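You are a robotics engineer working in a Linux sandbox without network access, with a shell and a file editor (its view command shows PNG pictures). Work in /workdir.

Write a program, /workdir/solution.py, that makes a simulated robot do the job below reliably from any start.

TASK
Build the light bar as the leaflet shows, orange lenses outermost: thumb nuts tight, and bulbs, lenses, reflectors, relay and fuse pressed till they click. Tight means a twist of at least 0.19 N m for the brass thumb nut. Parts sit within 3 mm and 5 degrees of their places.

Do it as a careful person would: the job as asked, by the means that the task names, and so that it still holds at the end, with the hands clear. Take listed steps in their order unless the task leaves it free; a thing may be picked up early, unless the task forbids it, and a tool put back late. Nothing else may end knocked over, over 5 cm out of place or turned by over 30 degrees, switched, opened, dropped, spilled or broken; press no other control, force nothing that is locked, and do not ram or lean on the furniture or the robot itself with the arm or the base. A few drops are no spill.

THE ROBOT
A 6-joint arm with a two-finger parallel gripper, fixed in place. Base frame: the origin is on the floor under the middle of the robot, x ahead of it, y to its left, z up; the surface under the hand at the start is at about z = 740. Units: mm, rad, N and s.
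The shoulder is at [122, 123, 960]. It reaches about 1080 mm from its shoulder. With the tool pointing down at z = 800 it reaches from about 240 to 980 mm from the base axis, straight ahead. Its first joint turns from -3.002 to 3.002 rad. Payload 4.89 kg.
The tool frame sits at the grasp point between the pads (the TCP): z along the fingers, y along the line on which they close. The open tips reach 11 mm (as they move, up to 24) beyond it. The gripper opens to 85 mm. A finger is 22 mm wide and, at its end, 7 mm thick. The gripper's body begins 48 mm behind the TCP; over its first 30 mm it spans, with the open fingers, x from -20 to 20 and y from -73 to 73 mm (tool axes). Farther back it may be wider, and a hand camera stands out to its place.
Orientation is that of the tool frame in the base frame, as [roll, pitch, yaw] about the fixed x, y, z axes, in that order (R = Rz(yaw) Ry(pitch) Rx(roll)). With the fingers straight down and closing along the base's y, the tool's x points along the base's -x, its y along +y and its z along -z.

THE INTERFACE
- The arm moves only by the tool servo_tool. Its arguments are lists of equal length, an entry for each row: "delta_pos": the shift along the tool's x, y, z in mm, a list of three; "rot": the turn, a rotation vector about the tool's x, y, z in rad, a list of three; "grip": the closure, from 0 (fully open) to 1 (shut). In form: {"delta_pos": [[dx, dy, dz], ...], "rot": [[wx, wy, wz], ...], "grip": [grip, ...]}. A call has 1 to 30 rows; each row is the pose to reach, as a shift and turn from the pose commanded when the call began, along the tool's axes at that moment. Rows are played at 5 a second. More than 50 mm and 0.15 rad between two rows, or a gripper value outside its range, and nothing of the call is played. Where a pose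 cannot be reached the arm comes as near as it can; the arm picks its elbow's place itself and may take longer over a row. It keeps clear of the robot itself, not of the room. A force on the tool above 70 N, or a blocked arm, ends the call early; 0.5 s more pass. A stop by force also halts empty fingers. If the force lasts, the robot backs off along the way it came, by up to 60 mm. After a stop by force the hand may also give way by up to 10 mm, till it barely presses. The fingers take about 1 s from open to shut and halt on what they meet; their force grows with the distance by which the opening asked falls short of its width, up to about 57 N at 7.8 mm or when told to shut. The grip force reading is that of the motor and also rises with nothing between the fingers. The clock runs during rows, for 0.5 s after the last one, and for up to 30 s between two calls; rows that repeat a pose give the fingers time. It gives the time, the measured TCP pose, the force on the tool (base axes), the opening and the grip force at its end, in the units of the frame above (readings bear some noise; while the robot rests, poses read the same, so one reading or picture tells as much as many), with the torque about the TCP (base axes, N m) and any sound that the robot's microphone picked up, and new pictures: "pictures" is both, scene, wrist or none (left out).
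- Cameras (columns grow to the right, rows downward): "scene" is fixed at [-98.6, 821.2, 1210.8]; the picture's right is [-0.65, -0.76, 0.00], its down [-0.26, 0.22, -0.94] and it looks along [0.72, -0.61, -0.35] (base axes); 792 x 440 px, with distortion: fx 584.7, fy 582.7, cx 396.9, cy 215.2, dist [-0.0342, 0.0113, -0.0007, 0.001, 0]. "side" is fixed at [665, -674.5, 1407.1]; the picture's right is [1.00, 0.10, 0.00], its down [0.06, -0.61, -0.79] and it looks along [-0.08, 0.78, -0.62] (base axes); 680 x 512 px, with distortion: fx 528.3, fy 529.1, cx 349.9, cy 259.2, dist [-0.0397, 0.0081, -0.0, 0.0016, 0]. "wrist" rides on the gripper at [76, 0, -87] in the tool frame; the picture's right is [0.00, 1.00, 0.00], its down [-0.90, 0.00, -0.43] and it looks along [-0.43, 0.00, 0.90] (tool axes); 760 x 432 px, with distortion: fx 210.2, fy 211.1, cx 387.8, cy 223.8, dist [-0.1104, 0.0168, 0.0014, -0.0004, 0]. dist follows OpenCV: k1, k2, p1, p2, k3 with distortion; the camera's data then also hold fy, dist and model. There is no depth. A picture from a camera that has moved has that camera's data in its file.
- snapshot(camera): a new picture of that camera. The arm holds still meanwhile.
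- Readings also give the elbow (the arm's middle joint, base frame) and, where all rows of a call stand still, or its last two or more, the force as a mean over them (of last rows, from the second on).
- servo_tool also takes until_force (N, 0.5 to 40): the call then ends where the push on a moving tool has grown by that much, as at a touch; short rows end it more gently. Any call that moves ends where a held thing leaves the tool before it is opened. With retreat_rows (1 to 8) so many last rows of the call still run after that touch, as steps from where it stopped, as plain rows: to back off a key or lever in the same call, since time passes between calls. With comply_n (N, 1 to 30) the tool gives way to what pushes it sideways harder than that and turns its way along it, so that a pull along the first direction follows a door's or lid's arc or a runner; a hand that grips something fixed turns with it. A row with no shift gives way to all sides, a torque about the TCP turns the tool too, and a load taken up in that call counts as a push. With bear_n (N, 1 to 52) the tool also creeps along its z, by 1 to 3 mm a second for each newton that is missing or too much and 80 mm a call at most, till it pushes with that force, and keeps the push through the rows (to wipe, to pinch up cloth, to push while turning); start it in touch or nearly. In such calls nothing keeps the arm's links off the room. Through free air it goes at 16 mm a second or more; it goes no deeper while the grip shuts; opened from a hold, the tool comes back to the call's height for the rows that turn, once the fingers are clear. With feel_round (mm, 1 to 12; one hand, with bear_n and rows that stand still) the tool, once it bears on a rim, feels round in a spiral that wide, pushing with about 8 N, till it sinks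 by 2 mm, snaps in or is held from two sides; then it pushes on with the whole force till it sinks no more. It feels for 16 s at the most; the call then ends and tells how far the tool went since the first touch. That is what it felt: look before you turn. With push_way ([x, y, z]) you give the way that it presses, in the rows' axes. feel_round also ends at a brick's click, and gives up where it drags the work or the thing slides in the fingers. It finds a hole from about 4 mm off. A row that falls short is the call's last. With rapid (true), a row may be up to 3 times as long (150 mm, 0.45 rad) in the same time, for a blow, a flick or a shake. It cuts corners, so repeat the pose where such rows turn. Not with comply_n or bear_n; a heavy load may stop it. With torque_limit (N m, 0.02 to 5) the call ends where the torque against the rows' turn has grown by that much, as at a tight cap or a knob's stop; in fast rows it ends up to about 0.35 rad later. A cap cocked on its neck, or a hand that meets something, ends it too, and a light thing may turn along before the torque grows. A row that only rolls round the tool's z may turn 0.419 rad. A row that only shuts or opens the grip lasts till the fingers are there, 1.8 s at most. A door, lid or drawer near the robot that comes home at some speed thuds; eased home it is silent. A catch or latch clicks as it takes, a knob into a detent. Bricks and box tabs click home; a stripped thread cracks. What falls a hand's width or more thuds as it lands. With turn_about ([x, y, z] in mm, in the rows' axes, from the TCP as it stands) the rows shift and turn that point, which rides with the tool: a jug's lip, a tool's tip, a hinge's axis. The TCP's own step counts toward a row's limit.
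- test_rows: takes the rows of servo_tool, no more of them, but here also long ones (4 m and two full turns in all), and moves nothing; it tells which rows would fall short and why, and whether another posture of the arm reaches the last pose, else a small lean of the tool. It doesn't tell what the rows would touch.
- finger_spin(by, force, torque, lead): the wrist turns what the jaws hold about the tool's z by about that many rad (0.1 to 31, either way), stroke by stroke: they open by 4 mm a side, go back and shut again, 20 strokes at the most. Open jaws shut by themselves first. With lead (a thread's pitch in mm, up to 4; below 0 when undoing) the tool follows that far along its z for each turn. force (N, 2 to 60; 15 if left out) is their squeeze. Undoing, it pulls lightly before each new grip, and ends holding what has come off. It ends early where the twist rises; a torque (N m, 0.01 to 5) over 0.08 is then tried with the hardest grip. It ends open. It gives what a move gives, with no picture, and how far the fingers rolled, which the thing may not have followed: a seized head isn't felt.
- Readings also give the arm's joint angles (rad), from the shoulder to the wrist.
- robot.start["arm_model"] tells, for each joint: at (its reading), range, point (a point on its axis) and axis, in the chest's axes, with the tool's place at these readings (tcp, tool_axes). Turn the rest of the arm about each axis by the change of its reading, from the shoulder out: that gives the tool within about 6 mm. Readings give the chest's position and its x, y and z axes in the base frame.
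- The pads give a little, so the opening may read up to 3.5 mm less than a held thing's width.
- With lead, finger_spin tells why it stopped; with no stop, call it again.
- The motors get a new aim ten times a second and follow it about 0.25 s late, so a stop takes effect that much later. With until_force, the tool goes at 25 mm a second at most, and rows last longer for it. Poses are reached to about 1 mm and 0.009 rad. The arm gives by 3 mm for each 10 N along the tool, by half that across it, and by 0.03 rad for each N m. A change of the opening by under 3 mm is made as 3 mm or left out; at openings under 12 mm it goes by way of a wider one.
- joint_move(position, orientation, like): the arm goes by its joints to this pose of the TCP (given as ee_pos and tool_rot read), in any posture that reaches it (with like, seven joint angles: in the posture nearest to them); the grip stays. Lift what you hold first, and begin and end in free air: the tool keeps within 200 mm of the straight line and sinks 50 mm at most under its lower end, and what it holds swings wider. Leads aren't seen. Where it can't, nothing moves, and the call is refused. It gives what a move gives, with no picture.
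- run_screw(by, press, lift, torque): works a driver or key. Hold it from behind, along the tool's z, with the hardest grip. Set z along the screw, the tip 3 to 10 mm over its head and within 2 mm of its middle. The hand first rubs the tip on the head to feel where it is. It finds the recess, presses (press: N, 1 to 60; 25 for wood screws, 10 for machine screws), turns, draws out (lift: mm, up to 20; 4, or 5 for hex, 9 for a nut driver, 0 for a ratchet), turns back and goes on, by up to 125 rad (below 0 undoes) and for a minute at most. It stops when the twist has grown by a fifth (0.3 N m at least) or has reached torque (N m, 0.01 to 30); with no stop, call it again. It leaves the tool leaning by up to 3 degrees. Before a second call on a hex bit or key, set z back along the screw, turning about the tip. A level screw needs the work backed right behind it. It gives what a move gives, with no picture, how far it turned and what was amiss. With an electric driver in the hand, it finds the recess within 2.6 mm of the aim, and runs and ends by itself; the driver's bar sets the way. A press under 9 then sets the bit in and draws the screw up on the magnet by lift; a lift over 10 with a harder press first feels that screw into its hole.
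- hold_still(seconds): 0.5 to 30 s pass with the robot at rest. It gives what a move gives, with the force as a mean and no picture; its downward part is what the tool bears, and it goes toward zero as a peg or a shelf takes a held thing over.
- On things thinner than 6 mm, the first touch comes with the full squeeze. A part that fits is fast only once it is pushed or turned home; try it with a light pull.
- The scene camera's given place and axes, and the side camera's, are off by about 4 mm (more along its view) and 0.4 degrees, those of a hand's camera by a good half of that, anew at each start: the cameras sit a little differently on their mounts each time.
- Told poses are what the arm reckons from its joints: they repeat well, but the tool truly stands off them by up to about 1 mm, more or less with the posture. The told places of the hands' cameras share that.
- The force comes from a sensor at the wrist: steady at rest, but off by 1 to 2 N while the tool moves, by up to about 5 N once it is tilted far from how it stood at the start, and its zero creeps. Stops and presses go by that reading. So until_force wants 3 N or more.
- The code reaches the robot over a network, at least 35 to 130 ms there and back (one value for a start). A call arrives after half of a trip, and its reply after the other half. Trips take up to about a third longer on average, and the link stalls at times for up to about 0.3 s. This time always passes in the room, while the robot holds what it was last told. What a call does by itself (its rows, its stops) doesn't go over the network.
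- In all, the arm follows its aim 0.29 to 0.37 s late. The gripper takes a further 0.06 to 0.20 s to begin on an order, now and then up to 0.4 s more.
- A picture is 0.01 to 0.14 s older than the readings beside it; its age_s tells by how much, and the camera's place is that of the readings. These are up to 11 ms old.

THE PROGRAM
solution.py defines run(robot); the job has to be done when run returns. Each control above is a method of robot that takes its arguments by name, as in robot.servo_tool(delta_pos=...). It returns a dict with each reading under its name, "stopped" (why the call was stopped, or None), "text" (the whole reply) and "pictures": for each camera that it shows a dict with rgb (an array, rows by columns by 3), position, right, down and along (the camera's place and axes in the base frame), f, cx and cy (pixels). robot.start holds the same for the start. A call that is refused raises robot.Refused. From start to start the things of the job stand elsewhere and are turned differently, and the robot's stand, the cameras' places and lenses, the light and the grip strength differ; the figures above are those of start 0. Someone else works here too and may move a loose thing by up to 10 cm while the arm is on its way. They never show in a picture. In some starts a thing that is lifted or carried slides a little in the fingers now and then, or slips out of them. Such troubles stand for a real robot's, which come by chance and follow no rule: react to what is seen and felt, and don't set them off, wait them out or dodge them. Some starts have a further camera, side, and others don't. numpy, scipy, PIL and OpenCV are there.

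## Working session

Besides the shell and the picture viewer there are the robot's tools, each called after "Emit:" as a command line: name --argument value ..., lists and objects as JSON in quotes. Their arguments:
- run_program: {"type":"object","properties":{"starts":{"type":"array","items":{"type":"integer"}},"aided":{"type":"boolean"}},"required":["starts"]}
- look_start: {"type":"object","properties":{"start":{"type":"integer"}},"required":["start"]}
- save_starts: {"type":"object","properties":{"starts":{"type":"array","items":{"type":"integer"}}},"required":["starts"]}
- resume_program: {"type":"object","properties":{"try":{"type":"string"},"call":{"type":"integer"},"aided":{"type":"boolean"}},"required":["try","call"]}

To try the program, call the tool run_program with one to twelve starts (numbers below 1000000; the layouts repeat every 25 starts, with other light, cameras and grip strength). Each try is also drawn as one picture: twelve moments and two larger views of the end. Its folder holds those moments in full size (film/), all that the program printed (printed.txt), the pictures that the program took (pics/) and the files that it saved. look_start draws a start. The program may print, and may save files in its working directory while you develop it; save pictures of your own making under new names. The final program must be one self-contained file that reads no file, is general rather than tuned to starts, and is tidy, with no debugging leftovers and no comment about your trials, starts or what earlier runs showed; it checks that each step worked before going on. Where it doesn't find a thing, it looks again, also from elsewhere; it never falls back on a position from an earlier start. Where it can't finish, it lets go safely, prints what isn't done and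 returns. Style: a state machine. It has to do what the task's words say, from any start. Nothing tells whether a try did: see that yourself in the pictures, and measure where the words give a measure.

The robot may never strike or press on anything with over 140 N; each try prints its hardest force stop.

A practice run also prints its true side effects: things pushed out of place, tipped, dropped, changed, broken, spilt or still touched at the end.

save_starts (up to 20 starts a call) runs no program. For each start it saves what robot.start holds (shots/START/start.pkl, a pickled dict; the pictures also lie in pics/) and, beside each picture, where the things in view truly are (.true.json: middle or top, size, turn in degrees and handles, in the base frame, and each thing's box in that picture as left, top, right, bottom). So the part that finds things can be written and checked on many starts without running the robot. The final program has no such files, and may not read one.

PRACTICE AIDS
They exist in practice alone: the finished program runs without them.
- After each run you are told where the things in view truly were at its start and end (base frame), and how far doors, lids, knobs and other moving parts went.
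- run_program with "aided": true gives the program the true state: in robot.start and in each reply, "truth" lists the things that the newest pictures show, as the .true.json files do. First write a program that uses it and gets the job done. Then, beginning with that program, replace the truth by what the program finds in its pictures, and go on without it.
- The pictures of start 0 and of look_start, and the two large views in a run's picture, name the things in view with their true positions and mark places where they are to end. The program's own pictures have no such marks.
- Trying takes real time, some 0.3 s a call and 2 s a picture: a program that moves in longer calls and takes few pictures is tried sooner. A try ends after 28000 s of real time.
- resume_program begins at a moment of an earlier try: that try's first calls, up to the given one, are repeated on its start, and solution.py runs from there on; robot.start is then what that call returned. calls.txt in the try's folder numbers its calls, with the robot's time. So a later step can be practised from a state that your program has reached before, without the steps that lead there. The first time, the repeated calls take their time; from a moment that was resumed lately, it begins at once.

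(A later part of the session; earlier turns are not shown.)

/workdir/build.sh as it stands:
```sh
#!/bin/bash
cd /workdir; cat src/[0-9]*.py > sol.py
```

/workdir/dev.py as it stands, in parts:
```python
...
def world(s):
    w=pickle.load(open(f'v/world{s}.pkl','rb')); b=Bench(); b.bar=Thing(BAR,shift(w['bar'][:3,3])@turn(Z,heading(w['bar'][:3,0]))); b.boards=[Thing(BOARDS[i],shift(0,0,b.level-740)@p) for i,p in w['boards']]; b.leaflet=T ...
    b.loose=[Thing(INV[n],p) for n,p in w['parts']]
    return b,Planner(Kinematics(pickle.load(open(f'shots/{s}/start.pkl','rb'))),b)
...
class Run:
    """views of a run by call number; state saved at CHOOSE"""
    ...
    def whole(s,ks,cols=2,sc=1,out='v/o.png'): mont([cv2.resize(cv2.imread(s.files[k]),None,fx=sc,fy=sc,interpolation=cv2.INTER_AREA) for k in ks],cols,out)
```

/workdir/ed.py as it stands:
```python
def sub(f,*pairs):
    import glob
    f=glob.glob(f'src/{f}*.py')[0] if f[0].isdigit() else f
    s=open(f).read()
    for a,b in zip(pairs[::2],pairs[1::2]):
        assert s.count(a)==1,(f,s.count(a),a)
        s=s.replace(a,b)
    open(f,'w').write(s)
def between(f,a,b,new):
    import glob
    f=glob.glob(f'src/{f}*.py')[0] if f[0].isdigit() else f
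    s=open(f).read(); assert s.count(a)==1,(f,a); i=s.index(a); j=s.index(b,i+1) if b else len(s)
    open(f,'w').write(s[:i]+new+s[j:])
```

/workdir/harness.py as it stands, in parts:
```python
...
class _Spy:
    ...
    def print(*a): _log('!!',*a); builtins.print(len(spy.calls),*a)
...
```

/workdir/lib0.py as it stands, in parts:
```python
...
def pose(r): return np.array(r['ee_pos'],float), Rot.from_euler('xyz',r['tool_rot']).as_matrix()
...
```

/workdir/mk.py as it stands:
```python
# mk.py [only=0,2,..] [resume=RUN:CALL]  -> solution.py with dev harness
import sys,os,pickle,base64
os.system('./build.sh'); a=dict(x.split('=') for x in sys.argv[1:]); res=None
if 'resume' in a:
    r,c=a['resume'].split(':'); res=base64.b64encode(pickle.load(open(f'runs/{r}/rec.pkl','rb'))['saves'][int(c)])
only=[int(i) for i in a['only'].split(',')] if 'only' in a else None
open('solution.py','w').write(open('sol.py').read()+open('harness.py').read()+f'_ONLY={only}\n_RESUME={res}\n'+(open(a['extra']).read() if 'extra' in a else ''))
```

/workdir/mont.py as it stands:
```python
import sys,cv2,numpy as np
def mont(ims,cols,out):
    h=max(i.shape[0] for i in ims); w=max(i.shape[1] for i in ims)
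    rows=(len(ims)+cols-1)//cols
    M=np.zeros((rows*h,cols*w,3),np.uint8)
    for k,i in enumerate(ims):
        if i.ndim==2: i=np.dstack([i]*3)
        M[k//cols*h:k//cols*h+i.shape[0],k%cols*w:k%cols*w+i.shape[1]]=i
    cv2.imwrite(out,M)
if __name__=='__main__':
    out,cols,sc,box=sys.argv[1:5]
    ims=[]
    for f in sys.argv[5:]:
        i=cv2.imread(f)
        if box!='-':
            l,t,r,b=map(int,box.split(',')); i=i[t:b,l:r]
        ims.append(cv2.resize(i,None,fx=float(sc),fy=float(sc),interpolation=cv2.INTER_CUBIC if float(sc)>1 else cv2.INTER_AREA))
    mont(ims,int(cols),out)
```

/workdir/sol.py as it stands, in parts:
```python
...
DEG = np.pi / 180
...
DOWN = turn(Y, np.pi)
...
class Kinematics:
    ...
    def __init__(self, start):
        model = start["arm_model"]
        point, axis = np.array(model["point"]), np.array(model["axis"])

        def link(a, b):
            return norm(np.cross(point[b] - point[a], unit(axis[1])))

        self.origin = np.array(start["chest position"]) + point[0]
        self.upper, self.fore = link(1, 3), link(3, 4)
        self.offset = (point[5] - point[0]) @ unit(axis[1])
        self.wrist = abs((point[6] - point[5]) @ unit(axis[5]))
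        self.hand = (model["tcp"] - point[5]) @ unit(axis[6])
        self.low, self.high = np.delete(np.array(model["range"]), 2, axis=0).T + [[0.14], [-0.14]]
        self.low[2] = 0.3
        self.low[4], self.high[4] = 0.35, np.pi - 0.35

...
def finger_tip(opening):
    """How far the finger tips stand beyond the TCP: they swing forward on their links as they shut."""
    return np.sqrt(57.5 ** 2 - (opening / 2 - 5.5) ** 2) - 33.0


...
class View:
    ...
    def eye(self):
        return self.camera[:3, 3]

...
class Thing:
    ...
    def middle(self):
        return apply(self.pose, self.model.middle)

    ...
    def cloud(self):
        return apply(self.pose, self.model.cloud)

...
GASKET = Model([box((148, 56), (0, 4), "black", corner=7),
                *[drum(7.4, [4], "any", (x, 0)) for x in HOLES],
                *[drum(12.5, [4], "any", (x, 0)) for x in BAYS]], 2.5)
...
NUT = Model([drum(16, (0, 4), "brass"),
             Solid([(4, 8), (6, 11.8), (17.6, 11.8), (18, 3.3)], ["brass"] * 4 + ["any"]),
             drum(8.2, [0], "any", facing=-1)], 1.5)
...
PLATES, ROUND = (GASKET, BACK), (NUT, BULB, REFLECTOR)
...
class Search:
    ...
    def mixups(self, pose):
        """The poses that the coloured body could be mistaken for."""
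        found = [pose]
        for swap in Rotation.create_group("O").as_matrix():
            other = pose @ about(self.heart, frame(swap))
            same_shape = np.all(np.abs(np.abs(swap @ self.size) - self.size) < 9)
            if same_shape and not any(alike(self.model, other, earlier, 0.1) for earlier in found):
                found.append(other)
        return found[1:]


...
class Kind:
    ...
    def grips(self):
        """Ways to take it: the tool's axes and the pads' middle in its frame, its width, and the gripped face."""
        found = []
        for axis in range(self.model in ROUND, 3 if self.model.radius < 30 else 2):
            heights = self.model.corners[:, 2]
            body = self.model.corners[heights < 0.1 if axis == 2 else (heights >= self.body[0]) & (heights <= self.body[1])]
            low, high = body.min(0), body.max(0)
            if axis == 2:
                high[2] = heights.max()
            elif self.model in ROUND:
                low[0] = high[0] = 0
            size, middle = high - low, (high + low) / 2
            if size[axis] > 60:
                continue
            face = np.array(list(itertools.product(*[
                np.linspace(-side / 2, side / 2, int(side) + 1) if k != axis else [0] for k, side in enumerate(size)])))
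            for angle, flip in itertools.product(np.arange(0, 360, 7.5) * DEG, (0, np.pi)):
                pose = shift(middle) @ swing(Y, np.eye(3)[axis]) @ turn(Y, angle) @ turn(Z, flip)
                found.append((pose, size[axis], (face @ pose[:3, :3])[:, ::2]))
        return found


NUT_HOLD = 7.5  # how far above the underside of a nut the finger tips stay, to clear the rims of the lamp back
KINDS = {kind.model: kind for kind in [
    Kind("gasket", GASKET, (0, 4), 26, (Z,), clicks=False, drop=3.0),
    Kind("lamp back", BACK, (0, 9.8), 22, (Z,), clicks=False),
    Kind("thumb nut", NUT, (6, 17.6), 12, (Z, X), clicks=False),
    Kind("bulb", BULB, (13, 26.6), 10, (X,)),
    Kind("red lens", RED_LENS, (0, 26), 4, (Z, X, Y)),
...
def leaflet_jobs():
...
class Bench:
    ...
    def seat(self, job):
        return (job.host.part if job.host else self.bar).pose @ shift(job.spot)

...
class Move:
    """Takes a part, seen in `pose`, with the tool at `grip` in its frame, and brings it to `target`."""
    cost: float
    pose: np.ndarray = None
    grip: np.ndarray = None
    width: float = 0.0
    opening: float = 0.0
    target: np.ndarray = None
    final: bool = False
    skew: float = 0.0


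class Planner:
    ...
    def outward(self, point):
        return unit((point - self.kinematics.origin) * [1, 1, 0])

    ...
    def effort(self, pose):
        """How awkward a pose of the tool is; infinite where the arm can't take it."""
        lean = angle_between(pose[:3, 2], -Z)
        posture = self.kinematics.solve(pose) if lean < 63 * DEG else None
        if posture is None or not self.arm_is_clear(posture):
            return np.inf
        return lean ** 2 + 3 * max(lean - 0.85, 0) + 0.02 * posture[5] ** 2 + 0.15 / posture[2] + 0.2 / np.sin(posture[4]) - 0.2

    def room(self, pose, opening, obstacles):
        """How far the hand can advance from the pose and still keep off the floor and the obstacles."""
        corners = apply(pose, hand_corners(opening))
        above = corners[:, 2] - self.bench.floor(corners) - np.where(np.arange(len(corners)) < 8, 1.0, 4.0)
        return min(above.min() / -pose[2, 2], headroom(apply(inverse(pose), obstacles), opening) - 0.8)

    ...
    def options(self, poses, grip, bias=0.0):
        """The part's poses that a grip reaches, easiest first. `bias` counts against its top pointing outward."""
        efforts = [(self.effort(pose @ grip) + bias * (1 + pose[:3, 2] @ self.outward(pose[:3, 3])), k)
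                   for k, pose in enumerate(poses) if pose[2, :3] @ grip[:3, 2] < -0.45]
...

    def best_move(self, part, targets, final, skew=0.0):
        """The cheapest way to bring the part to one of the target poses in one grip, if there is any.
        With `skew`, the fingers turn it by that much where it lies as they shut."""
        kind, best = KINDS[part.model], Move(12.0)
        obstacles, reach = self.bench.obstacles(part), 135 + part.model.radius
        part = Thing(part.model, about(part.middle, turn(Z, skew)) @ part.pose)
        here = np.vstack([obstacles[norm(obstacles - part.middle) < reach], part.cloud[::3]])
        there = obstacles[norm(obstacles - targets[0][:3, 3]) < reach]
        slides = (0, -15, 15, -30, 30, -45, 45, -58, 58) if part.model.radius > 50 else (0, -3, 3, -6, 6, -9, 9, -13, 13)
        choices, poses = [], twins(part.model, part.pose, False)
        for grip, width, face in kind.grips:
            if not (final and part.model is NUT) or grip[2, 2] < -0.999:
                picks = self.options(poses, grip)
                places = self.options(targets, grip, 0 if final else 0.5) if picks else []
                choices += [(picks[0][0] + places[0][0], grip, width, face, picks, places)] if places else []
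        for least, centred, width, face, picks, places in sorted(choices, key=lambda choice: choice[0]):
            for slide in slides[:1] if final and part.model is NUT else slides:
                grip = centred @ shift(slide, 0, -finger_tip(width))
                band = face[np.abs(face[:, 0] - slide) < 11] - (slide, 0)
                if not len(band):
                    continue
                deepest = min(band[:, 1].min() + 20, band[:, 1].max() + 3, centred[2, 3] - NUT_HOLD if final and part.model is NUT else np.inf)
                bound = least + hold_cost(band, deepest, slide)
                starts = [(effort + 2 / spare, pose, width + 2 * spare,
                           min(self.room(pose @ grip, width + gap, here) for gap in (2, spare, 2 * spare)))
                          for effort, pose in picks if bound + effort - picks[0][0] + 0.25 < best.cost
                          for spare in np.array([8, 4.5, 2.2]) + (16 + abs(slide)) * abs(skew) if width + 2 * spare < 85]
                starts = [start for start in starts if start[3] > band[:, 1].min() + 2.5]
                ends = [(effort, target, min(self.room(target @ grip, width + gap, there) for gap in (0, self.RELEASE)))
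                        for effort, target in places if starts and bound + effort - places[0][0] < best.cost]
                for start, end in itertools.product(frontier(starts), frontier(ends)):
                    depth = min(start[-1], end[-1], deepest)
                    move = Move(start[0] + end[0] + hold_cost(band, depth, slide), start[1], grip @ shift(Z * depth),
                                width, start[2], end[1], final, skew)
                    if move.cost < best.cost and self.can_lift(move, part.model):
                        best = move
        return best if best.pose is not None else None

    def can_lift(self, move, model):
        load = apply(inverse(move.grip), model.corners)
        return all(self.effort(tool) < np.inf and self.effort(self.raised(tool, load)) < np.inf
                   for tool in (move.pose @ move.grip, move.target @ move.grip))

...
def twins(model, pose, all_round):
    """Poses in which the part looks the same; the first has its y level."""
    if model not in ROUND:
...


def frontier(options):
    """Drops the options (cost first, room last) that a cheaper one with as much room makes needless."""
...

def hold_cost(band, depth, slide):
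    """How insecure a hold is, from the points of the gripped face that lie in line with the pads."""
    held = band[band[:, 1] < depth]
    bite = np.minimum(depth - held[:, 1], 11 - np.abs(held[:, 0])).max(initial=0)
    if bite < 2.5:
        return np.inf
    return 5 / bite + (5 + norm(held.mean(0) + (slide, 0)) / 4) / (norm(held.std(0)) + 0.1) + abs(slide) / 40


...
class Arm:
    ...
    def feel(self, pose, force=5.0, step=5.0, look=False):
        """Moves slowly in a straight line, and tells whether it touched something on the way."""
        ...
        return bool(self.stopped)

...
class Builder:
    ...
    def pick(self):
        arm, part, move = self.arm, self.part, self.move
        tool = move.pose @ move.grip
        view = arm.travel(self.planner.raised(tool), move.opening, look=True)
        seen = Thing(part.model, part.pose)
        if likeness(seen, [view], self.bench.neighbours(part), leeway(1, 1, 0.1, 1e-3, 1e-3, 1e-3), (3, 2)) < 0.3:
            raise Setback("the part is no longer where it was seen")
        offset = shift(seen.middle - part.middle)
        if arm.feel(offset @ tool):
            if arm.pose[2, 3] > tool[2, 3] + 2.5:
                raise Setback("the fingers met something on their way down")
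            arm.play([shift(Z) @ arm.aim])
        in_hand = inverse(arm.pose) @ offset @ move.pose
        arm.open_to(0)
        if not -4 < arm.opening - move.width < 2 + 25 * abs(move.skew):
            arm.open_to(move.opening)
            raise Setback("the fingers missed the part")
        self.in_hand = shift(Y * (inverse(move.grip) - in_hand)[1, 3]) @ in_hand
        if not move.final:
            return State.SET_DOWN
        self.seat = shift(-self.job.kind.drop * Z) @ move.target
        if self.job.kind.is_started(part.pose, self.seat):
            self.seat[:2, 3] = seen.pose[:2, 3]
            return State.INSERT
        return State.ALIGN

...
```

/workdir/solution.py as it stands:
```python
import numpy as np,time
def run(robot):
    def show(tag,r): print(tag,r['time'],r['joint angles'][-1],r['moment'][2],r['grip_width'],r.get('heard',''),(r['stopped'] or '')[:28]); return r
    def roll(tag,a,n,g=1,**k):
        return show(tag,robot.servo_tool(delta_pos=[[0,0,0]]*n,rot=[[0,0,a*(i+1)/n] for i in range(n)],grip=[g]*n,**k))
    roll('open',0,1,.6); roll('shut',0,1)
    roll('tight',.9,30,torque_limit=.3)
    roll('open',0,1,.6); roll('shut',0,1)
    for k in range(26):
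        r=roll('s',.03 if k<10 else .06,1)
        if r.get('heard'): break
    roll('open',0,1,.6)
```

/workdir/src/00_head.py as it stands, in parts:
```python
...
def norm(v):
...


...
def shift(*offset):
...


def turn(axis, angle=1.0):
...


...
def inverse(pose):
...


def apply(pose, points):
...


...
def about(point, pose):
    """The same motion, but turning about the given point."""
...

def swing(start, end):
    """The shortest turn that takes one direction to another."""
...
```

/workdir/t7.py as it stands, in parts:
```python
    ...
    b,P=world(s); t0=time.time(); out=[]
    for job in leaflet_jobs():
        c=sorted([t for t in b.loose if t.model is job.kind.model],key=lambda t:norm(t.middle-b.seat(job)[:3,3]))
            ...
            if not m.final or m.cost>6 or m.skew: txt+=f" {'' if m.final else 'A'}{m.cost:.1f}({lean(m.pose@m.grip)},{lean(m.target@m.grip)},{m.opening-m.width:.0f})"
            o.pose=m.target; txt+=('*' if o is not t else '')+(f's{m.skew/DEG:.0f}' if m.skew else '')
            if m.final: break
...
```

```bash
cd /workdir && cat > a2.py <<'E'
from dev import *
for s in (1,4,10,16,14):
    b,P=world(s); t=max([t for t in b.loose if t.model is GASKET],key=lambda t:norm(t.middle[:2]))
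    g=t.pose if t.pose[1,0]>0 else t.pose@turn(Z,np.pi)
    print(s,t.middle,'leaflet',b.leaflet.pose[:3,3],'seat',[b.seat(j)[:3,3] for j in leaflet_jobs()[:1]])
    for el in (0.3,0.12):
      P.kinematics.low[2]=el
      for leaf in (1,0):
        L=b.leaflet
        if not leaf: b.leaflet=None
        out=[]
        for sl in (-30,-58,-68):
          for ln in (30,45,60):
            best=99
            for sk in range(0,40):
                if any(P.effort(g@shift(sl,0,0)@turn(Z,-sk*DEG)@turn(Y,-ln*DEG)@turn(Z,f)@DOWN@shift(0,0,-12))<99 for f in (0,np.pi)): best=sk; break
            out.append(best)
        b.leaflet=L; print('  ',el,leaf,out)
E
python a2.py
```

```text
1 [926.95 579.86 758.93] leaflet [988.92 235.74 741.  ] seat [array([856.2 , 351.24, 754.14])]
   0.3 1 [99, 20, 99, 32, 14, 12, 28, 13, 10]
   0.3 0 [99, 20, 99, 32, 14, 12, 28, 13, 10]
   0.12 1 [36, 16, 14, 25, 11, 8, 22, 9, 7]
   0.12 0 [36, 16, 14, 25, 11, 8, 22, 9, 7]
4 [929.03 584.23 758.88] leaflet [1001.4   185.36  741.  ] seat [array([832.39, 351.4 , 754.21])]
   0.3 1 [99, 23, 99, 37, 17, 15, 33, 16, 13]
   0.3 0 [99, 23, 99, 37, 17, 15, 33, 16, 13]
   0.12 1 [99, 19, 99, 29, 13, 11, 26, 12, 9]
   0.12 0 [99, 19, 99, 29, 13, 11, 26, 12, 9]
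10 [867.14 674.   759.4 ] leaflet [945.82 342.84 741.  ] seat [array([800.67, 455.26, 754.72])]
   0.3 1 [99, 12, 99, 21, 4, 2, 16, 2, 0]
   0.3 0 [99, 12, 99, 21, 4, 2, 16, 2, 0]
   0.12 1 [31, 8, 99, 15, 0, 0, 11, 0, 0]
   0.12 0 [31, 8, 99, 15, 0, 0, 11, 0, 0]
16 [825.25 714.97 759.15] leaflet [899.58 363.57 741.  ] seat [array([740.49, 494.41, 754.26])]
   0.3 1 [31, 6, 99, 12, 0, 0, 8, 0, 0]
   0.3 0 [31, 6, 99, 12, 0, 0, 8, 0, 0]
   0.12 1 [21, 2, 0, 6, 0, 0, 3, 0, 0]
   0.12 0 [21, 2, 0, 6, 0, 0, 3, 0, 0]
14 [873.68 565.17 759.41] leaflet [946.64 276.01 741.  ] seat [array([806.56, 363.98, 754.5 ])]
   0.3 1 [0, 0, 0, 0, 0, 0, 0, 0, 0]
   0.3 0 [0, 0, 0, 0, 0, 0, 0, 0, 0]
   0.12 1 [0, 0, 0, 0, 0, 0, 0, 0, 0]
   0.12 0 [0, 0, 0, 0, 0, 0, 0, 0, 0]
```

```bash
cd /workdir && python - <<'E'
from ed import *
sub('10','self.low[2] = 0.3','self.low[2] = 0.22')
between('65','    def best_move(','    def can_lift','''    def best_move(self, part, targets, final, skew=0.0):
        """The cheapest way to bring the part to one of the target poses in one grip, if there is any.
        With `skew`, the fingers first turn it by that much where it lies: a plate about its far end."""
        kind, best, by_axis = KINDS[part.model], Move(12.0), final and part.model is NUT
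        obstacles, reach = self.bench.obstacles(part), 135 + part.model.radius
        far = np.sign(part.pose[:3, 0] @ self.outward(part.middle))
        turning = about(part.middle + 45 * far * part.pose[:3, 0] * (part.model in PLATES), turn(Z, skew))
        part = Thing(part.model, turning @ part.pose)
        here = np.vstack([obstacles[norm(obstacles - part.middle) < reach], part.cloud[::3]])
        there = obstacles[norm(obstacles - targets[0][:3, 3]) < reach]
        choices, poses = [], twins(part.model, part.pose, False)
        for grip, width, face in kind.grips:
            picks = self.options(poses, grip) if not by_axis or grip[2, 2] < -0.999 else []
            places = self.options(targets, grip, 0 if final else 0.5) if picks else []
            if places and not (skew and part.model in PLATES and far * grip[0, 3] > -40):
                choices.append((picks[0][0] + places[0][0], grip, width, face, picks, places))
        for least, centred, width, face, picks, places in sorted(choices, key=lambda choice: choice[0]):
            for slide in (0,) if by_axis else (0, -3, 3, -6, 6, -9, 9, -13, 13):
                grip, lever = centred @ shift(slide, 0, -finger_tip(width)), abs(slide) + abs(centred[0, 3])
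                band = face[np.abs(face[:, 0] - slide) < 11] - (slide, 0)
                if not len(band):
                    continue
                deepest = centred[2, 3] - NUT_HOLD if by_axis else min(band[:, 1].min() + 20, band[:, 1].max() + 3)
                bound = least + hold_cost(band, deepest, lever)
                starts = [(effort + 2 / spare, pose, width + 2 * spare,
                           min(self.room(pose @ grip, width + gap, here) for gap in (2, spare, 2 * spare)))
                          for effort, pose in picks if bound + effort - picks[0][0] + 0.25 < best.cost
                          for spare in np.array([8, 4.5, 2.2]) + 16 * abs(skew)]
                starts = [start for start in starts if start[3] > band[:, 1].min() + 2.5]
                ends = [(effort, target, min(self.room(target @ grip, width + gap, there) for gap in (0, self.RELEASE)))
                        for effort, target in places if starts and bound + effort - places[0][0] < best.cost]
                for start, end in itertools.product(frontier(starts), frontier(ends)):
                    depth = min(start[-1], end[-1], deepest)
                    pads = apply(start[1], centred[:3, 3])
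                    move = Move(start[0] + end[0] + hold_cost(band, depth, lever), start[1], grip @ shift(Z * depth),
                                width, start[2], end[1], final, skew, pads - apply(inverse(turning), pads))
                    if move.cost < best.cost and self.can_lift(move, part.model):
                        best = move
        return best if best.pose is not None else None

''')
sub('65','    skew: float = 0.0\n','    skew: float = 0.0\n    drag: np.ndarray = None  # how far the open fingers draw the part along to give it the skew\n',
'for tool in (move.pose @ move.grip, move.target @ move.grip))','for tool in (shift(-move.drag) @ move.pose @ move.grip, move.target @ move.grip))',
'def hold_cost(band, depth, slide):','def hold_cost(band, depth, lever):',
'(5 + norm(held.mean(0) + (slide, 0)) / 4) / (norm(held.std(0)) + 0.1) + abs(slide) / 40','(5 + norm(held.mean(0)) / 4) / (norm(held.std(0)) + 0.1) + lever / 40')
between('55','            for angle, flip in itertools.product(np.arange(0, 360, 7.5)','        return found','''            stations = (0, -20, 20, -42, 42, -56, 56) if self.model in PLATES else (0,)
            for station, angle, flip in itertools.product(stations, np.arange(0, 360, 7.5) * DEG, (0, np.pi)):
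                pose = shift(middle + station * X) @ swing(Y, np.eye(3)[axis]) @ turn(Y, angle) @ turn(Z, flip)
                found.append((pose, size[axis], ((face - station * X) @ pose[:3, :3])[:, ::2]))
''')
sub('80','''        tool = move.pose @ move.grip
        view = arm''','''        tool = shift(-move.drag) @ move.pose @ move.grip
        view = arm''','''        in_hand = inverse(arm.pose) @ offset''','''        if norm(move.drag) > 1:
            arm.feel(shift(move.drag) @ arm.aim, force=8)
        in_hand = inverse(arm.pose) @ offset''')
s=open('t7.py').read().replace("for job in leaflet_jobs():","for job in leaflet_jobs()[:int(os.environ.get('N',20))]:").replace("from dev import *","from dev import *\nimport os").replace("if m.skew else ''","+f'{m.drag}' if m.skew else ''")
open('t7.py','w').write(s)
E
./build.sh; export OMP_NUM_THREADS=1 N=4; (python t7.py $(seq 0 12) > v/a.txt 2>&1 & python t7.py $(seq 13 24) > v/b.txt 2>&1; wait); cat v/a.txt v/b.txt
```

```text
0  2s
1 gas 8.4(53,52,21)s-9[-13.65   0.1    0.  ] 2s
2  2s
3  2s
4 gas 9.9(53,52,21)s-9[-15.85  -0.04   0.  ] 2s
5  2s
6  3s
7  2s
8  2s
9 gas 7.3(-46,-45,19)s-5[-8.81  0.31  0.  ] 2s
10 gas 7.4(46,45,19)s-5[-8.8   0.36  0.  ] 2s
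11  3s
12  2s
13  3s
14  2s
15  2s
16 gas 7.4(-45,-45,16) 2s
17  2s
18  2s
19  2s
20  2s
21  2s
22  2s
23  2s
24  2s
```

```bash
cd /workdir && python mk.py only=0,2,4,8,14,16,18,19 && python -m pyflakes sol.py 2>&1 | head
```

```text
python3.13: No module named pyflakes
```

Emit:
run_program --starts '[1]' --aided true

```text
start 1: the program ran to its end; ended at 479 s after 196 calls; force stops 0; side effects: none; picture: runs/013_start1/film.png
truly, at the start (base frame, mm): white light bar middle [830.0, 211.0, 760.0], turned -90.0 degrees; black gasket middle [927.0, 580.0, 759.0], turned -86.0 degrees; grey lamp back middle [842.0, 574.0, 756.0], turned -86.0 degrees; black gasket middle [925.0, -135.0, 759.0], turned -90.0 degrees; grey lamp back middle [837.0, -185.0, 757.0], turned -94.0 degrees; brass thumb nut middle [705.0, 609.0, 758.0], turned -2.0 degrees; led bulb middle [643.0, 509.0, 756.0], turned 57.0 degrees; brass thumb nut middle [701.0, 549.0, 758.0], turned 121.0 degrees; led bulb middle [658.0, 564.0, 756.0], turned -11.0 degrees; orange lens middle [761.0, 659.0, 763.0], turned -135.0 degrees; red lens middle [761.0, 569.0, 763.0], turned -86.0 degrees; round reflector middle [766.0, 496.0, 754.0], turned -86.0 degrees; blue relay middle [650.0, 458.0, 763.0], turned -96.0 degrees; brass thumb nut middle [588.0, -42.0, 749.0], turned -94.0 degrees; led bulb middle [670.0, -99.0, 756.0], turned 148.0 degrees; brass thumb nut middle [614.0, -250.0, 752.0], turned -2.0 degrees
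truly, at the end (base frame, mm): white light bar middle [830.0, 211.0, 760.0], turned -90.0 degrees; black gasket middle [963.0, 585.0, 756.0], turned -106.0 degrees; grey lamp back middle [857.0, 351.0, 762.0], turned -90.0 degrees; black gasket middle [857.0, 352.0, 771.0], turned 90.0 degrees; grey lamp back middle [837.0, -185.0, 757.0], turned -94.0 degrees; brass thumb nut middle [705.0, 609.0, 758.0], turned -2.0 degrees; led bulb middle [644.0, 508.0, 756.0], turned -34.0 degrees; brass thumb nut middle [701.0, 549.0, 758.0], turned 121.0 degrees; led bulb middle [658.0, 566.0, 756.0], turned 76.0 degrees; orange lens middle [761.0, 659.0, 763.0], turned -135.0 degrees; red lens middle [761.0, 569.0, 763.0], turned -86.0 degrees; round reflector middle [766.0, 496.0, 754.0], turned -86.0 degrees; blue relay middle [650.0, 458.0, 763.0], turned -96.0 degrees; brass thumb nut middle [588.0, -42.0, 749.0], turned -94.0 degrees; led bulb middle [670.0, -99.0, 756.0], turned 148.0 degrees; brass thumb nut middle [614.0, -250.0, 752.0], turned -2.0 degrees
39 left gasket: the fingers missed the part
59 left gasket: the part isn't fast yet
124 left gasket: the part isn't fast yet
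138 left gasket: the part isn't fast yet
149 left gasket: the part isn't fast yet
160 left gasket: the part isn't fast yet
171 left gasket: the part isn't fast yet
183 left gasket: the part isn't fast yet
195 left gasket: the part isn't fast yet
196 Not done: left gasket, left lamp back, left outer thumb nut, left outer bulb, left orange lens, left reflector, relay, fuse
done 0/8 calls 196 real 724
```

```bash
cd /workdir && cat > lg.sh <<'E'
#!/bin/bash
# lg.sh RUN FROM TO : log between calls
awk -v a=$2 -v b=$3 '/^   #/{n=substr($1,2)+0} n>=a&&n<=b' runs/$1*/log.txt | sed -e "s/'until_force'/uf/; s/stopped in row/STOP/; s/the force on the tool changed.*/force/; s/  */ /g; s/servo/s/" | cut -c1-${4:-150}
E
chmod +x lg.sh; ./lg.sh 013 31 72; python - <<'E'
from dev import *
R=Run('013'); print(list(R.files)); print([t for t in R.calls[33][2]['truth']][:2])
E
```

```text
 #31 t71 s4P [709.1, -262.7, 853.4] F[-0.2, 0.3, 0.0] Mz0.01 w85.1 g0.1 
 [('red le', 1.2), ('reflec', 1.1), ('red le', 1.4), ('reflec', 1.2), ('orange', 1.2), ('orange', 1.0), ('relay', 1.0), ('bulb', 1.0), ('bulb', 1.5), 
INSPECT left gasket @31 real94
 #32 t97 s26P [843.8, 613.9, 852.8] F[0.1, -0.1, -0.7] Mz0.02 w85.1 g0.0 
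 #33 t98 s3P [890.0, 555.1, 850.8] F[-0.6, 0.2, 0.5] Mz0.01 w85.1 g0.0 
 #34 t100 s3P [926.1, 489.4, 851.4] F[-0.2, 0.4, -0.2] Mz0.0 w85.1 g0.1 
 part [926.94 580.14 758.94] z[-0. -0. 1.] 1.55 move 8.1 final=True skew -9 lean 45,45 w56.0 open77 tip[-64.02 -0. 5.77]
PICK left gasket @34 real115
 #35 t106 s19P [929.4, 501.7, 836.2] F[-1.6, -0.6, 0.8] Mz-0.11 w77.1 g0.0 
 like gasket 1.57 d[-0.05 -0.4 0.11] r[ 0.01 -0. -0.01]
 #36 t109 s12 {uf: 5.0} [929.0, 501.7, 776.2] F[-1.6, -1.2, 1.0] Mz-0.09 w77.1 g0.0 
 #37 t110 s4 {uf: 8} [912.9, 501.8, 777.1] F[-1.3, -0.8, 0.8] Mz-0.07 w77.1 g0.0 
 #38 t112 s1 [913.3, 501.5, 776.6] F[-1.3, -1.2, 0.7] Mz-0.08 w0.0 g44.0 
 #39 t114 s1 [913.1, 501.4, 776.6] F[-1.3, -1.0, 0.6] Mz-0.08 w76.8 g0.0 
!! left gasket: the fingers missed the part
RECOVER left gasket @39 real136
INSPECT left gasket @39 real136
 #40 t116 s4 [913.2, 501.8, 836.6] F[-1.2, -1.0, 0.8] Mz-0.06 w76.8 g0.0 
 #41 t119 s16P [866.0, 562.4, 850.1] F[0.2, 0.4, -0.6] Mz-0.01 w85.1 g0.0 
 #42 t120 s2P [874.7, 543.4, 850.9] F[-0.2, 0.0, -0.6] Mz0.02 w85.1 g0.0 
 #43 t122 s4P [936.9, 452.1, 850.4] F[-0.4, 0.8, -0.5] Mz-0.03 w85.1 g0.0 
 like gasket 0.91 d[-0.08 1.3 -1.56] r[ 0.04 0.42 -1.77]
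 like gasket 0.91 d[-0.08 1.3 -1.56] r[ 0.04 0.42 -1.77]
 like gasket 0.40 d[ 1.47 -0.31 -3.8 ] r[ 0.3 -0.96 -1.57]
 like gasket 0.40 d[ 1.47 -0.31 -3.8 ] r[ 0.3 -0.96 -1.57]
 like gasket 0.55 d[ 6.01 1.36 -7.03] r[-2.79 3.09 -0.2 ]
 like gasket 0.55 d[ 6.01 1.36 -7.03] r[-2.79 3.09 -0.2 ]
INSPECT left gasket @43 real146
 #44 t126 s10P [783.0, 678.5, 848.5] F[-0.4, 0.2, 0.3] Mz0.0 w85.1 g0.1 
 #45 t128 s4P [838.9, 569.9, 848.7] F[-0.7, 0.2, 0.5] Mz0.0 w85.1 g0.1 
 #46 t129 s2P [870.3, 565.8, 848.1] F[-0.4, 0.2, 0.5] Mz0.0 w85.1 g0.1 
 part [840.29 574.63 756.88] z[ 0. -0. 1.] 0.86 move 4.0 final=True skew 0 lean -22,-22 w56.0 open72 tip[-0.08 0. 2.2 ]
PICK left gasket @46 real155
 #47 t133 s5P [840.5, 567.0, 838.4] F[-0.1, -0.5, 0.7] Mz0.03 w72.3 g0.0 
 like gasket 1.25 d[-0.17 0.06 0. ] r[-0. -0. 0.]
 #48 t136 s13 {uf: 5.0} [840.0, 566.8, 776.0] F[-0.6, 0.0, 0.4] Mz0.01 w72.3 g0.2 
 #49 t138 s1 [840.0, 566.8, 776.2] F[-0.5, 0.8, 3.7] Mz0.01 w56.0 g52.9 
ALIGN left gasket @49 real165
 #50 t140 s3 {uf: 40} [840.3, 566.9, 789.6] F[-0.5, -0.1, -0.4] Mz-0.01 w56.0 g53.1 
 #51 t141 s3 [839.3, 566.8, 837.8] F[-0.6, -0.2, -0.7] Mz-0.01 w56.0 g53.1 
 #52 t143 s7P [856.5, 343.9, 838.8] F[-0.6, -0.5, -0.1] Mz0.0 w56.0 g53.4 
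 held 0.62 d[ 0.11 0.03 -0.15] r[-0.01 0.2 -0.07] at[856.5 351.75 819.83]
 like bar 1.59 d[ 0.37 -0.68 0.01] r[ 0. 0. -0.04]
 #53 t145 s7P {uf: 5.0} [857.2, 342.7, 806.5] F[-0.5, -0.8, 0.6] Mz0.01 w56.0 g52.7 
 held 0.57 d[ 0.08 -0. -0.04] r[ 0.05 -0.01 -0.02] at[857.2 350.47 787.54]
 like bar 1.56 d[0.19 0.26 0.05] r[0. 0. 0.09]
 #54 t146 s1 [856.2, 343.4, 803.3] F[-0.4, -0.8, 0.5] Mz0.02 w56.0 g52.4 
INSERT left gasket @54 real179
 height 28.2
 #55 t150 s14 {uf: 4} [856.9, 343.1, 781.3] F[-0.9, -0.7, 0.8] Mz-0.02 w56.0 g53.0 STOP 14: force
 height 6.2
 seat [856.46 351.06 754.11]
PRESS left gasket @55 real184
 height 6.2
 #56 t152 s7 {'bear_n': 8} [857.0, 343.2, 781.3] F[-2.6, 0.1, 7.8] Mz-0.18 w56.0 g52.6 
 height 6.2
 #57 t157 s22P {'bear_n': 8} [857.0, 343.1, 781.0] F[-2.4, 0.4, 6.5] Mz-0.05 w56.0 g52.9 
 held 0.81 d[-0.02 0.01 -0.18] r[ 0.01 0.5 -0.03] at[856.95 350.84 762.22]
 height 6.1
 height 6.1
CHECK left gasket @57 real199
 #58 t159 s1 [856.8, 342.9, 781.0] F[-0.3, -0.2, 0.9] Mz0.01 w64.8 g0.2 
 #59 t160 s4P [856.5, 343.2, 835.3] F[-1.0, -0.2, 1.0] Mz-0.02 w64.8 g0.0 
!! left gasket: the part isn't fast yet
RECOVER left gasket @59 real203
FIND_BAR left gasket @59 real203
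 #60 t164 s12P [876.3, 354.8, 919.4] F[-0.2, 0.2, -0.1] Mz0.0 w85.1 g0.0 
 #61 t165 s6P [777.5, 197.1, 919.3] F[0.3, 0.4, -0.5] Mz-0.01 w85.1 g0.0 
 #62 t167 s6P [943.1, 111.3, 919.0] F[-0.3, 0.8, 0.0] Mz-0.03 w85.1 g0.0 
INSPECT left gasket @62 real210
 #63 t171 s10P [903.3, 466.7, 853.6] F[0.2, -0.2, -0.1] Mz0.04 w85.1 g0.2 
 #64 t173 s4P [852.3, 348.7, 853.5] F[-0.4, 0.4, -0.1] Mz-0.01 w85.1 g0.2 
 #65 t174 s5P [972.8, 306.9, 853.1] F[-0.1, 0.4, 0.1] Mz-0.01 w85.1 g0.1 
 like gasket 0.33 d[-0.71 -0.16 3.86] r[-0.02 0.65 0.53]
 like gasket 0.32 d[-0.71 -0.16 3.86] r[-0.02 0.65 0.53]
 like gasket 0.51 d[ 1.82 3.68 -5.75] r[-1.06 2.48 2.16]
 like gasket 0.51 d[ 1.82 3.68 -5.75] r[-1.06 2.48 2.16]
 like gasket 0.23 d[ 5.62 3.5 -6.39] r[2.81 0.2 4.52]
 like gasket 0.23 d[ 5.62 3.5 -6.39] r[2.81 0.2 4.52]
 like gasket 0.54 d[-1.65 -4.42 2.11] r[-0.14 2.72 -1.37]
 like gasket 0.54 d[-1.65 -4.42 2.11] r[-0.14 2.72 -1.37]
 like gasket 0.33 d[-1.95 2.6 3.76] r[ -0.04 -15.75 0.61]
 like gasket 0.33 d[-1.95 2.6 3.76] r[ -0.04 -15.75 0.61]
 like gasket 0.01 d[-1. 0.16 -4.86] r[3.12 1.14 0.63]
 like gasket 0.01 d[-1. 0.16 -4.86] r[3.12 1.14 0.63]
 like gasket 0.54 d[-7.68 -4.14 10.06] r[-0.19 1.29 -2.52]
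 like gasket 0.54 d[-7.68 -4.14 10.06] r[-0.19 1.29 -2.52]
 like gasket 0.21 d[-1.67 2.2 3.56] r[-6.97 0.73 -1.7 ]
 like gasket 0.21 d[-1.67 2.2 3.56] r[-6.97 0.73 -1.7 ]
 like gasket 0.28 d[-5.5 -2.46 5.14] r[ 0.96 -4.57 0.17]
 like gasket 0.28 d[-5.5 -2.46 5.14] r[ 0.96 -4.57 0.17]
SURVEY left gasket @65 real217
 #66 t180 s10P [750.5, 642.0, 870.4] F[0.1, 0.5, 0.2] Mz0.0 w85.1 g0.0 
 #67 t182 s4P [665.2, 677.7, 853.6] F[0.2, 0.0, 0.3] Mz0.02 w85.1 g0.0 
 #68 t183 s3P [587.9, 720.8, 853.7] F[0.3, 0.1, -0.1] Mz0.01 w85.1 g0.1 
 #69 t184 s3P [630.6, 668.2, 853.6] F[0.6, 0.7, -0.1] Mz0.02 w85.1 g0.0 
 #70 t186 s4P [709.8, 624.0, 853.3] F[-0.1, 0.3, 0.0] Mz0.02 w85.1 g0.2 
 #71 t187 s3P [767.0, 573.7, 853.4] F[-0.1, 0.0, 0.6] Mz0.01 w85.1 g0.0 
 #72 t189 s3P [801.2, 520.3, 853.5] F[0.3, 0.5, 0.1] Mz0.02 w85.1 g0.1 
[1, 2, 3, 4, 5, 6, 7, 8, 9, 10, 11, 12, 13, 14, 15, 16, 17, 18, 19, 20, 21, 22, 23, 24, 25, 26, 27, 28, 29, 30, 31, 32, 33, 34, 35, 41, 42, 43, 44, 45, 46, 47, 52, 53, 57, 59, 60, 61, 62, 63, 64, 65, 66, 67, 68, 69, 70, 71, 72, 73, 74, 75, 76, 77, 78, 79, 80, 81, 82, 83, 84, 85, 86, 87, 88, 89, 90, 91, 92, 93, 94, 95, 96, 97, 98, 99, 100, 101, 102, 103, 104, 105, 106, 107, 108, 109, 110, 111, 112, 117, 118, 122, 124, 125, 126, 127, 128, 129, 130, 131, 136, 138, 139, 140, 141, 142, 147, 149, 150, 151, 152, 153, 158, 160, 161, 162, 163, 164, 169, 171, 173, 174, 175, 176, 181, 183, 185, 186, 187, 188, 193, 195]
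[{'name': 'white light bar', 'centre': [830.0, 211.0, 760.0], 'size': [440.0, 130.0, 40.0], 'yaw': -90.0, 'tilt': 0, 'foot_top_z': [740.0, 780.0]}, {'name': 'black gasket', 'centre': [927.0, 580.0, 759.0], 'size': [148.0, 56.0, 4.0], 'yaw': -86.0, 'tilt': 0, 'foot_top_z': [757.0, 761.0]}]
```

```bash
cd /workdir && python - <<'E'
from dev import *
R=Run('013'); R.whole([35,42,47,53],2,0.8)
for k in (35,41): print([t for t in R.calls[k-1][2]['truth'] if 'gasket' in t['name']][:1])
for k in (36,37,38): print(R.calls[k-1][2]['tool_rot'],R.calls[k-1][2].get('truth',[0,0])[1:2])
print(sorted({t['name'] for c in R.calls for t in c[2].get('truth',[])}))
E
ls runs/013_start1/film
```

```text
[{'name': 'black gasket', 'centre': [927.0, 580.0, 759.0], 'size': [148.0, 56.0, 4.0], 'yaw': -86.0, 'tilt': 0, 'foot_top_z': [757.0, 761.0]}]
[{'name': 'black gasket', 'centre': [963.0, 585.0, 756.0], 'size': [148.0, 56.0, 4.0], 'yaw': -106.0, 'tilt': 15, 'foot_top_z': [740.0, 771.0]}]
[3.139, -0.782, 1.487] [{'name': 'black gasket', 'centre': [927.0, 580.0, 759.0], 'size': [148.0, 56.0, 4.0], 'yaw': -86.0, 'tilt': 0, 'foot_top_z': [757.0, 761.0]}]
[3.138, -0.784, 1.487] [{'name': 'black gasket', 'centre': [927.0, 580.0, 759.0], 'size': [148.0, 56.0, 4.0], 'yaw': -86.0, 'tilt': 0, 'foot_top_z': [757.0, 761.0]}]
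[3.136, -0.789, 1.487] [{'name': 'black gasket', 'centre': [949.0, 582.0, 769.0], 'size': [148.0, 56.0, 4.0], 'yaw': -115.0, 'tilt': 12, 'foot_top_z': [750.0, 787.0]}]
['black gasket', 'blue relay', 'brass thumb nut', 'grey lamp back', 'led bulb', 'orange lens', 'red lens', 'round reflector', 'white light bar']
00_0s.png
01_21s.png
02_46s.png
03_65s.png
04_112s.png
05_136s.png
06_174s.png
07_207s.png
08_285s.png
09_338s.png
10_419s.png
11_479s.png
```

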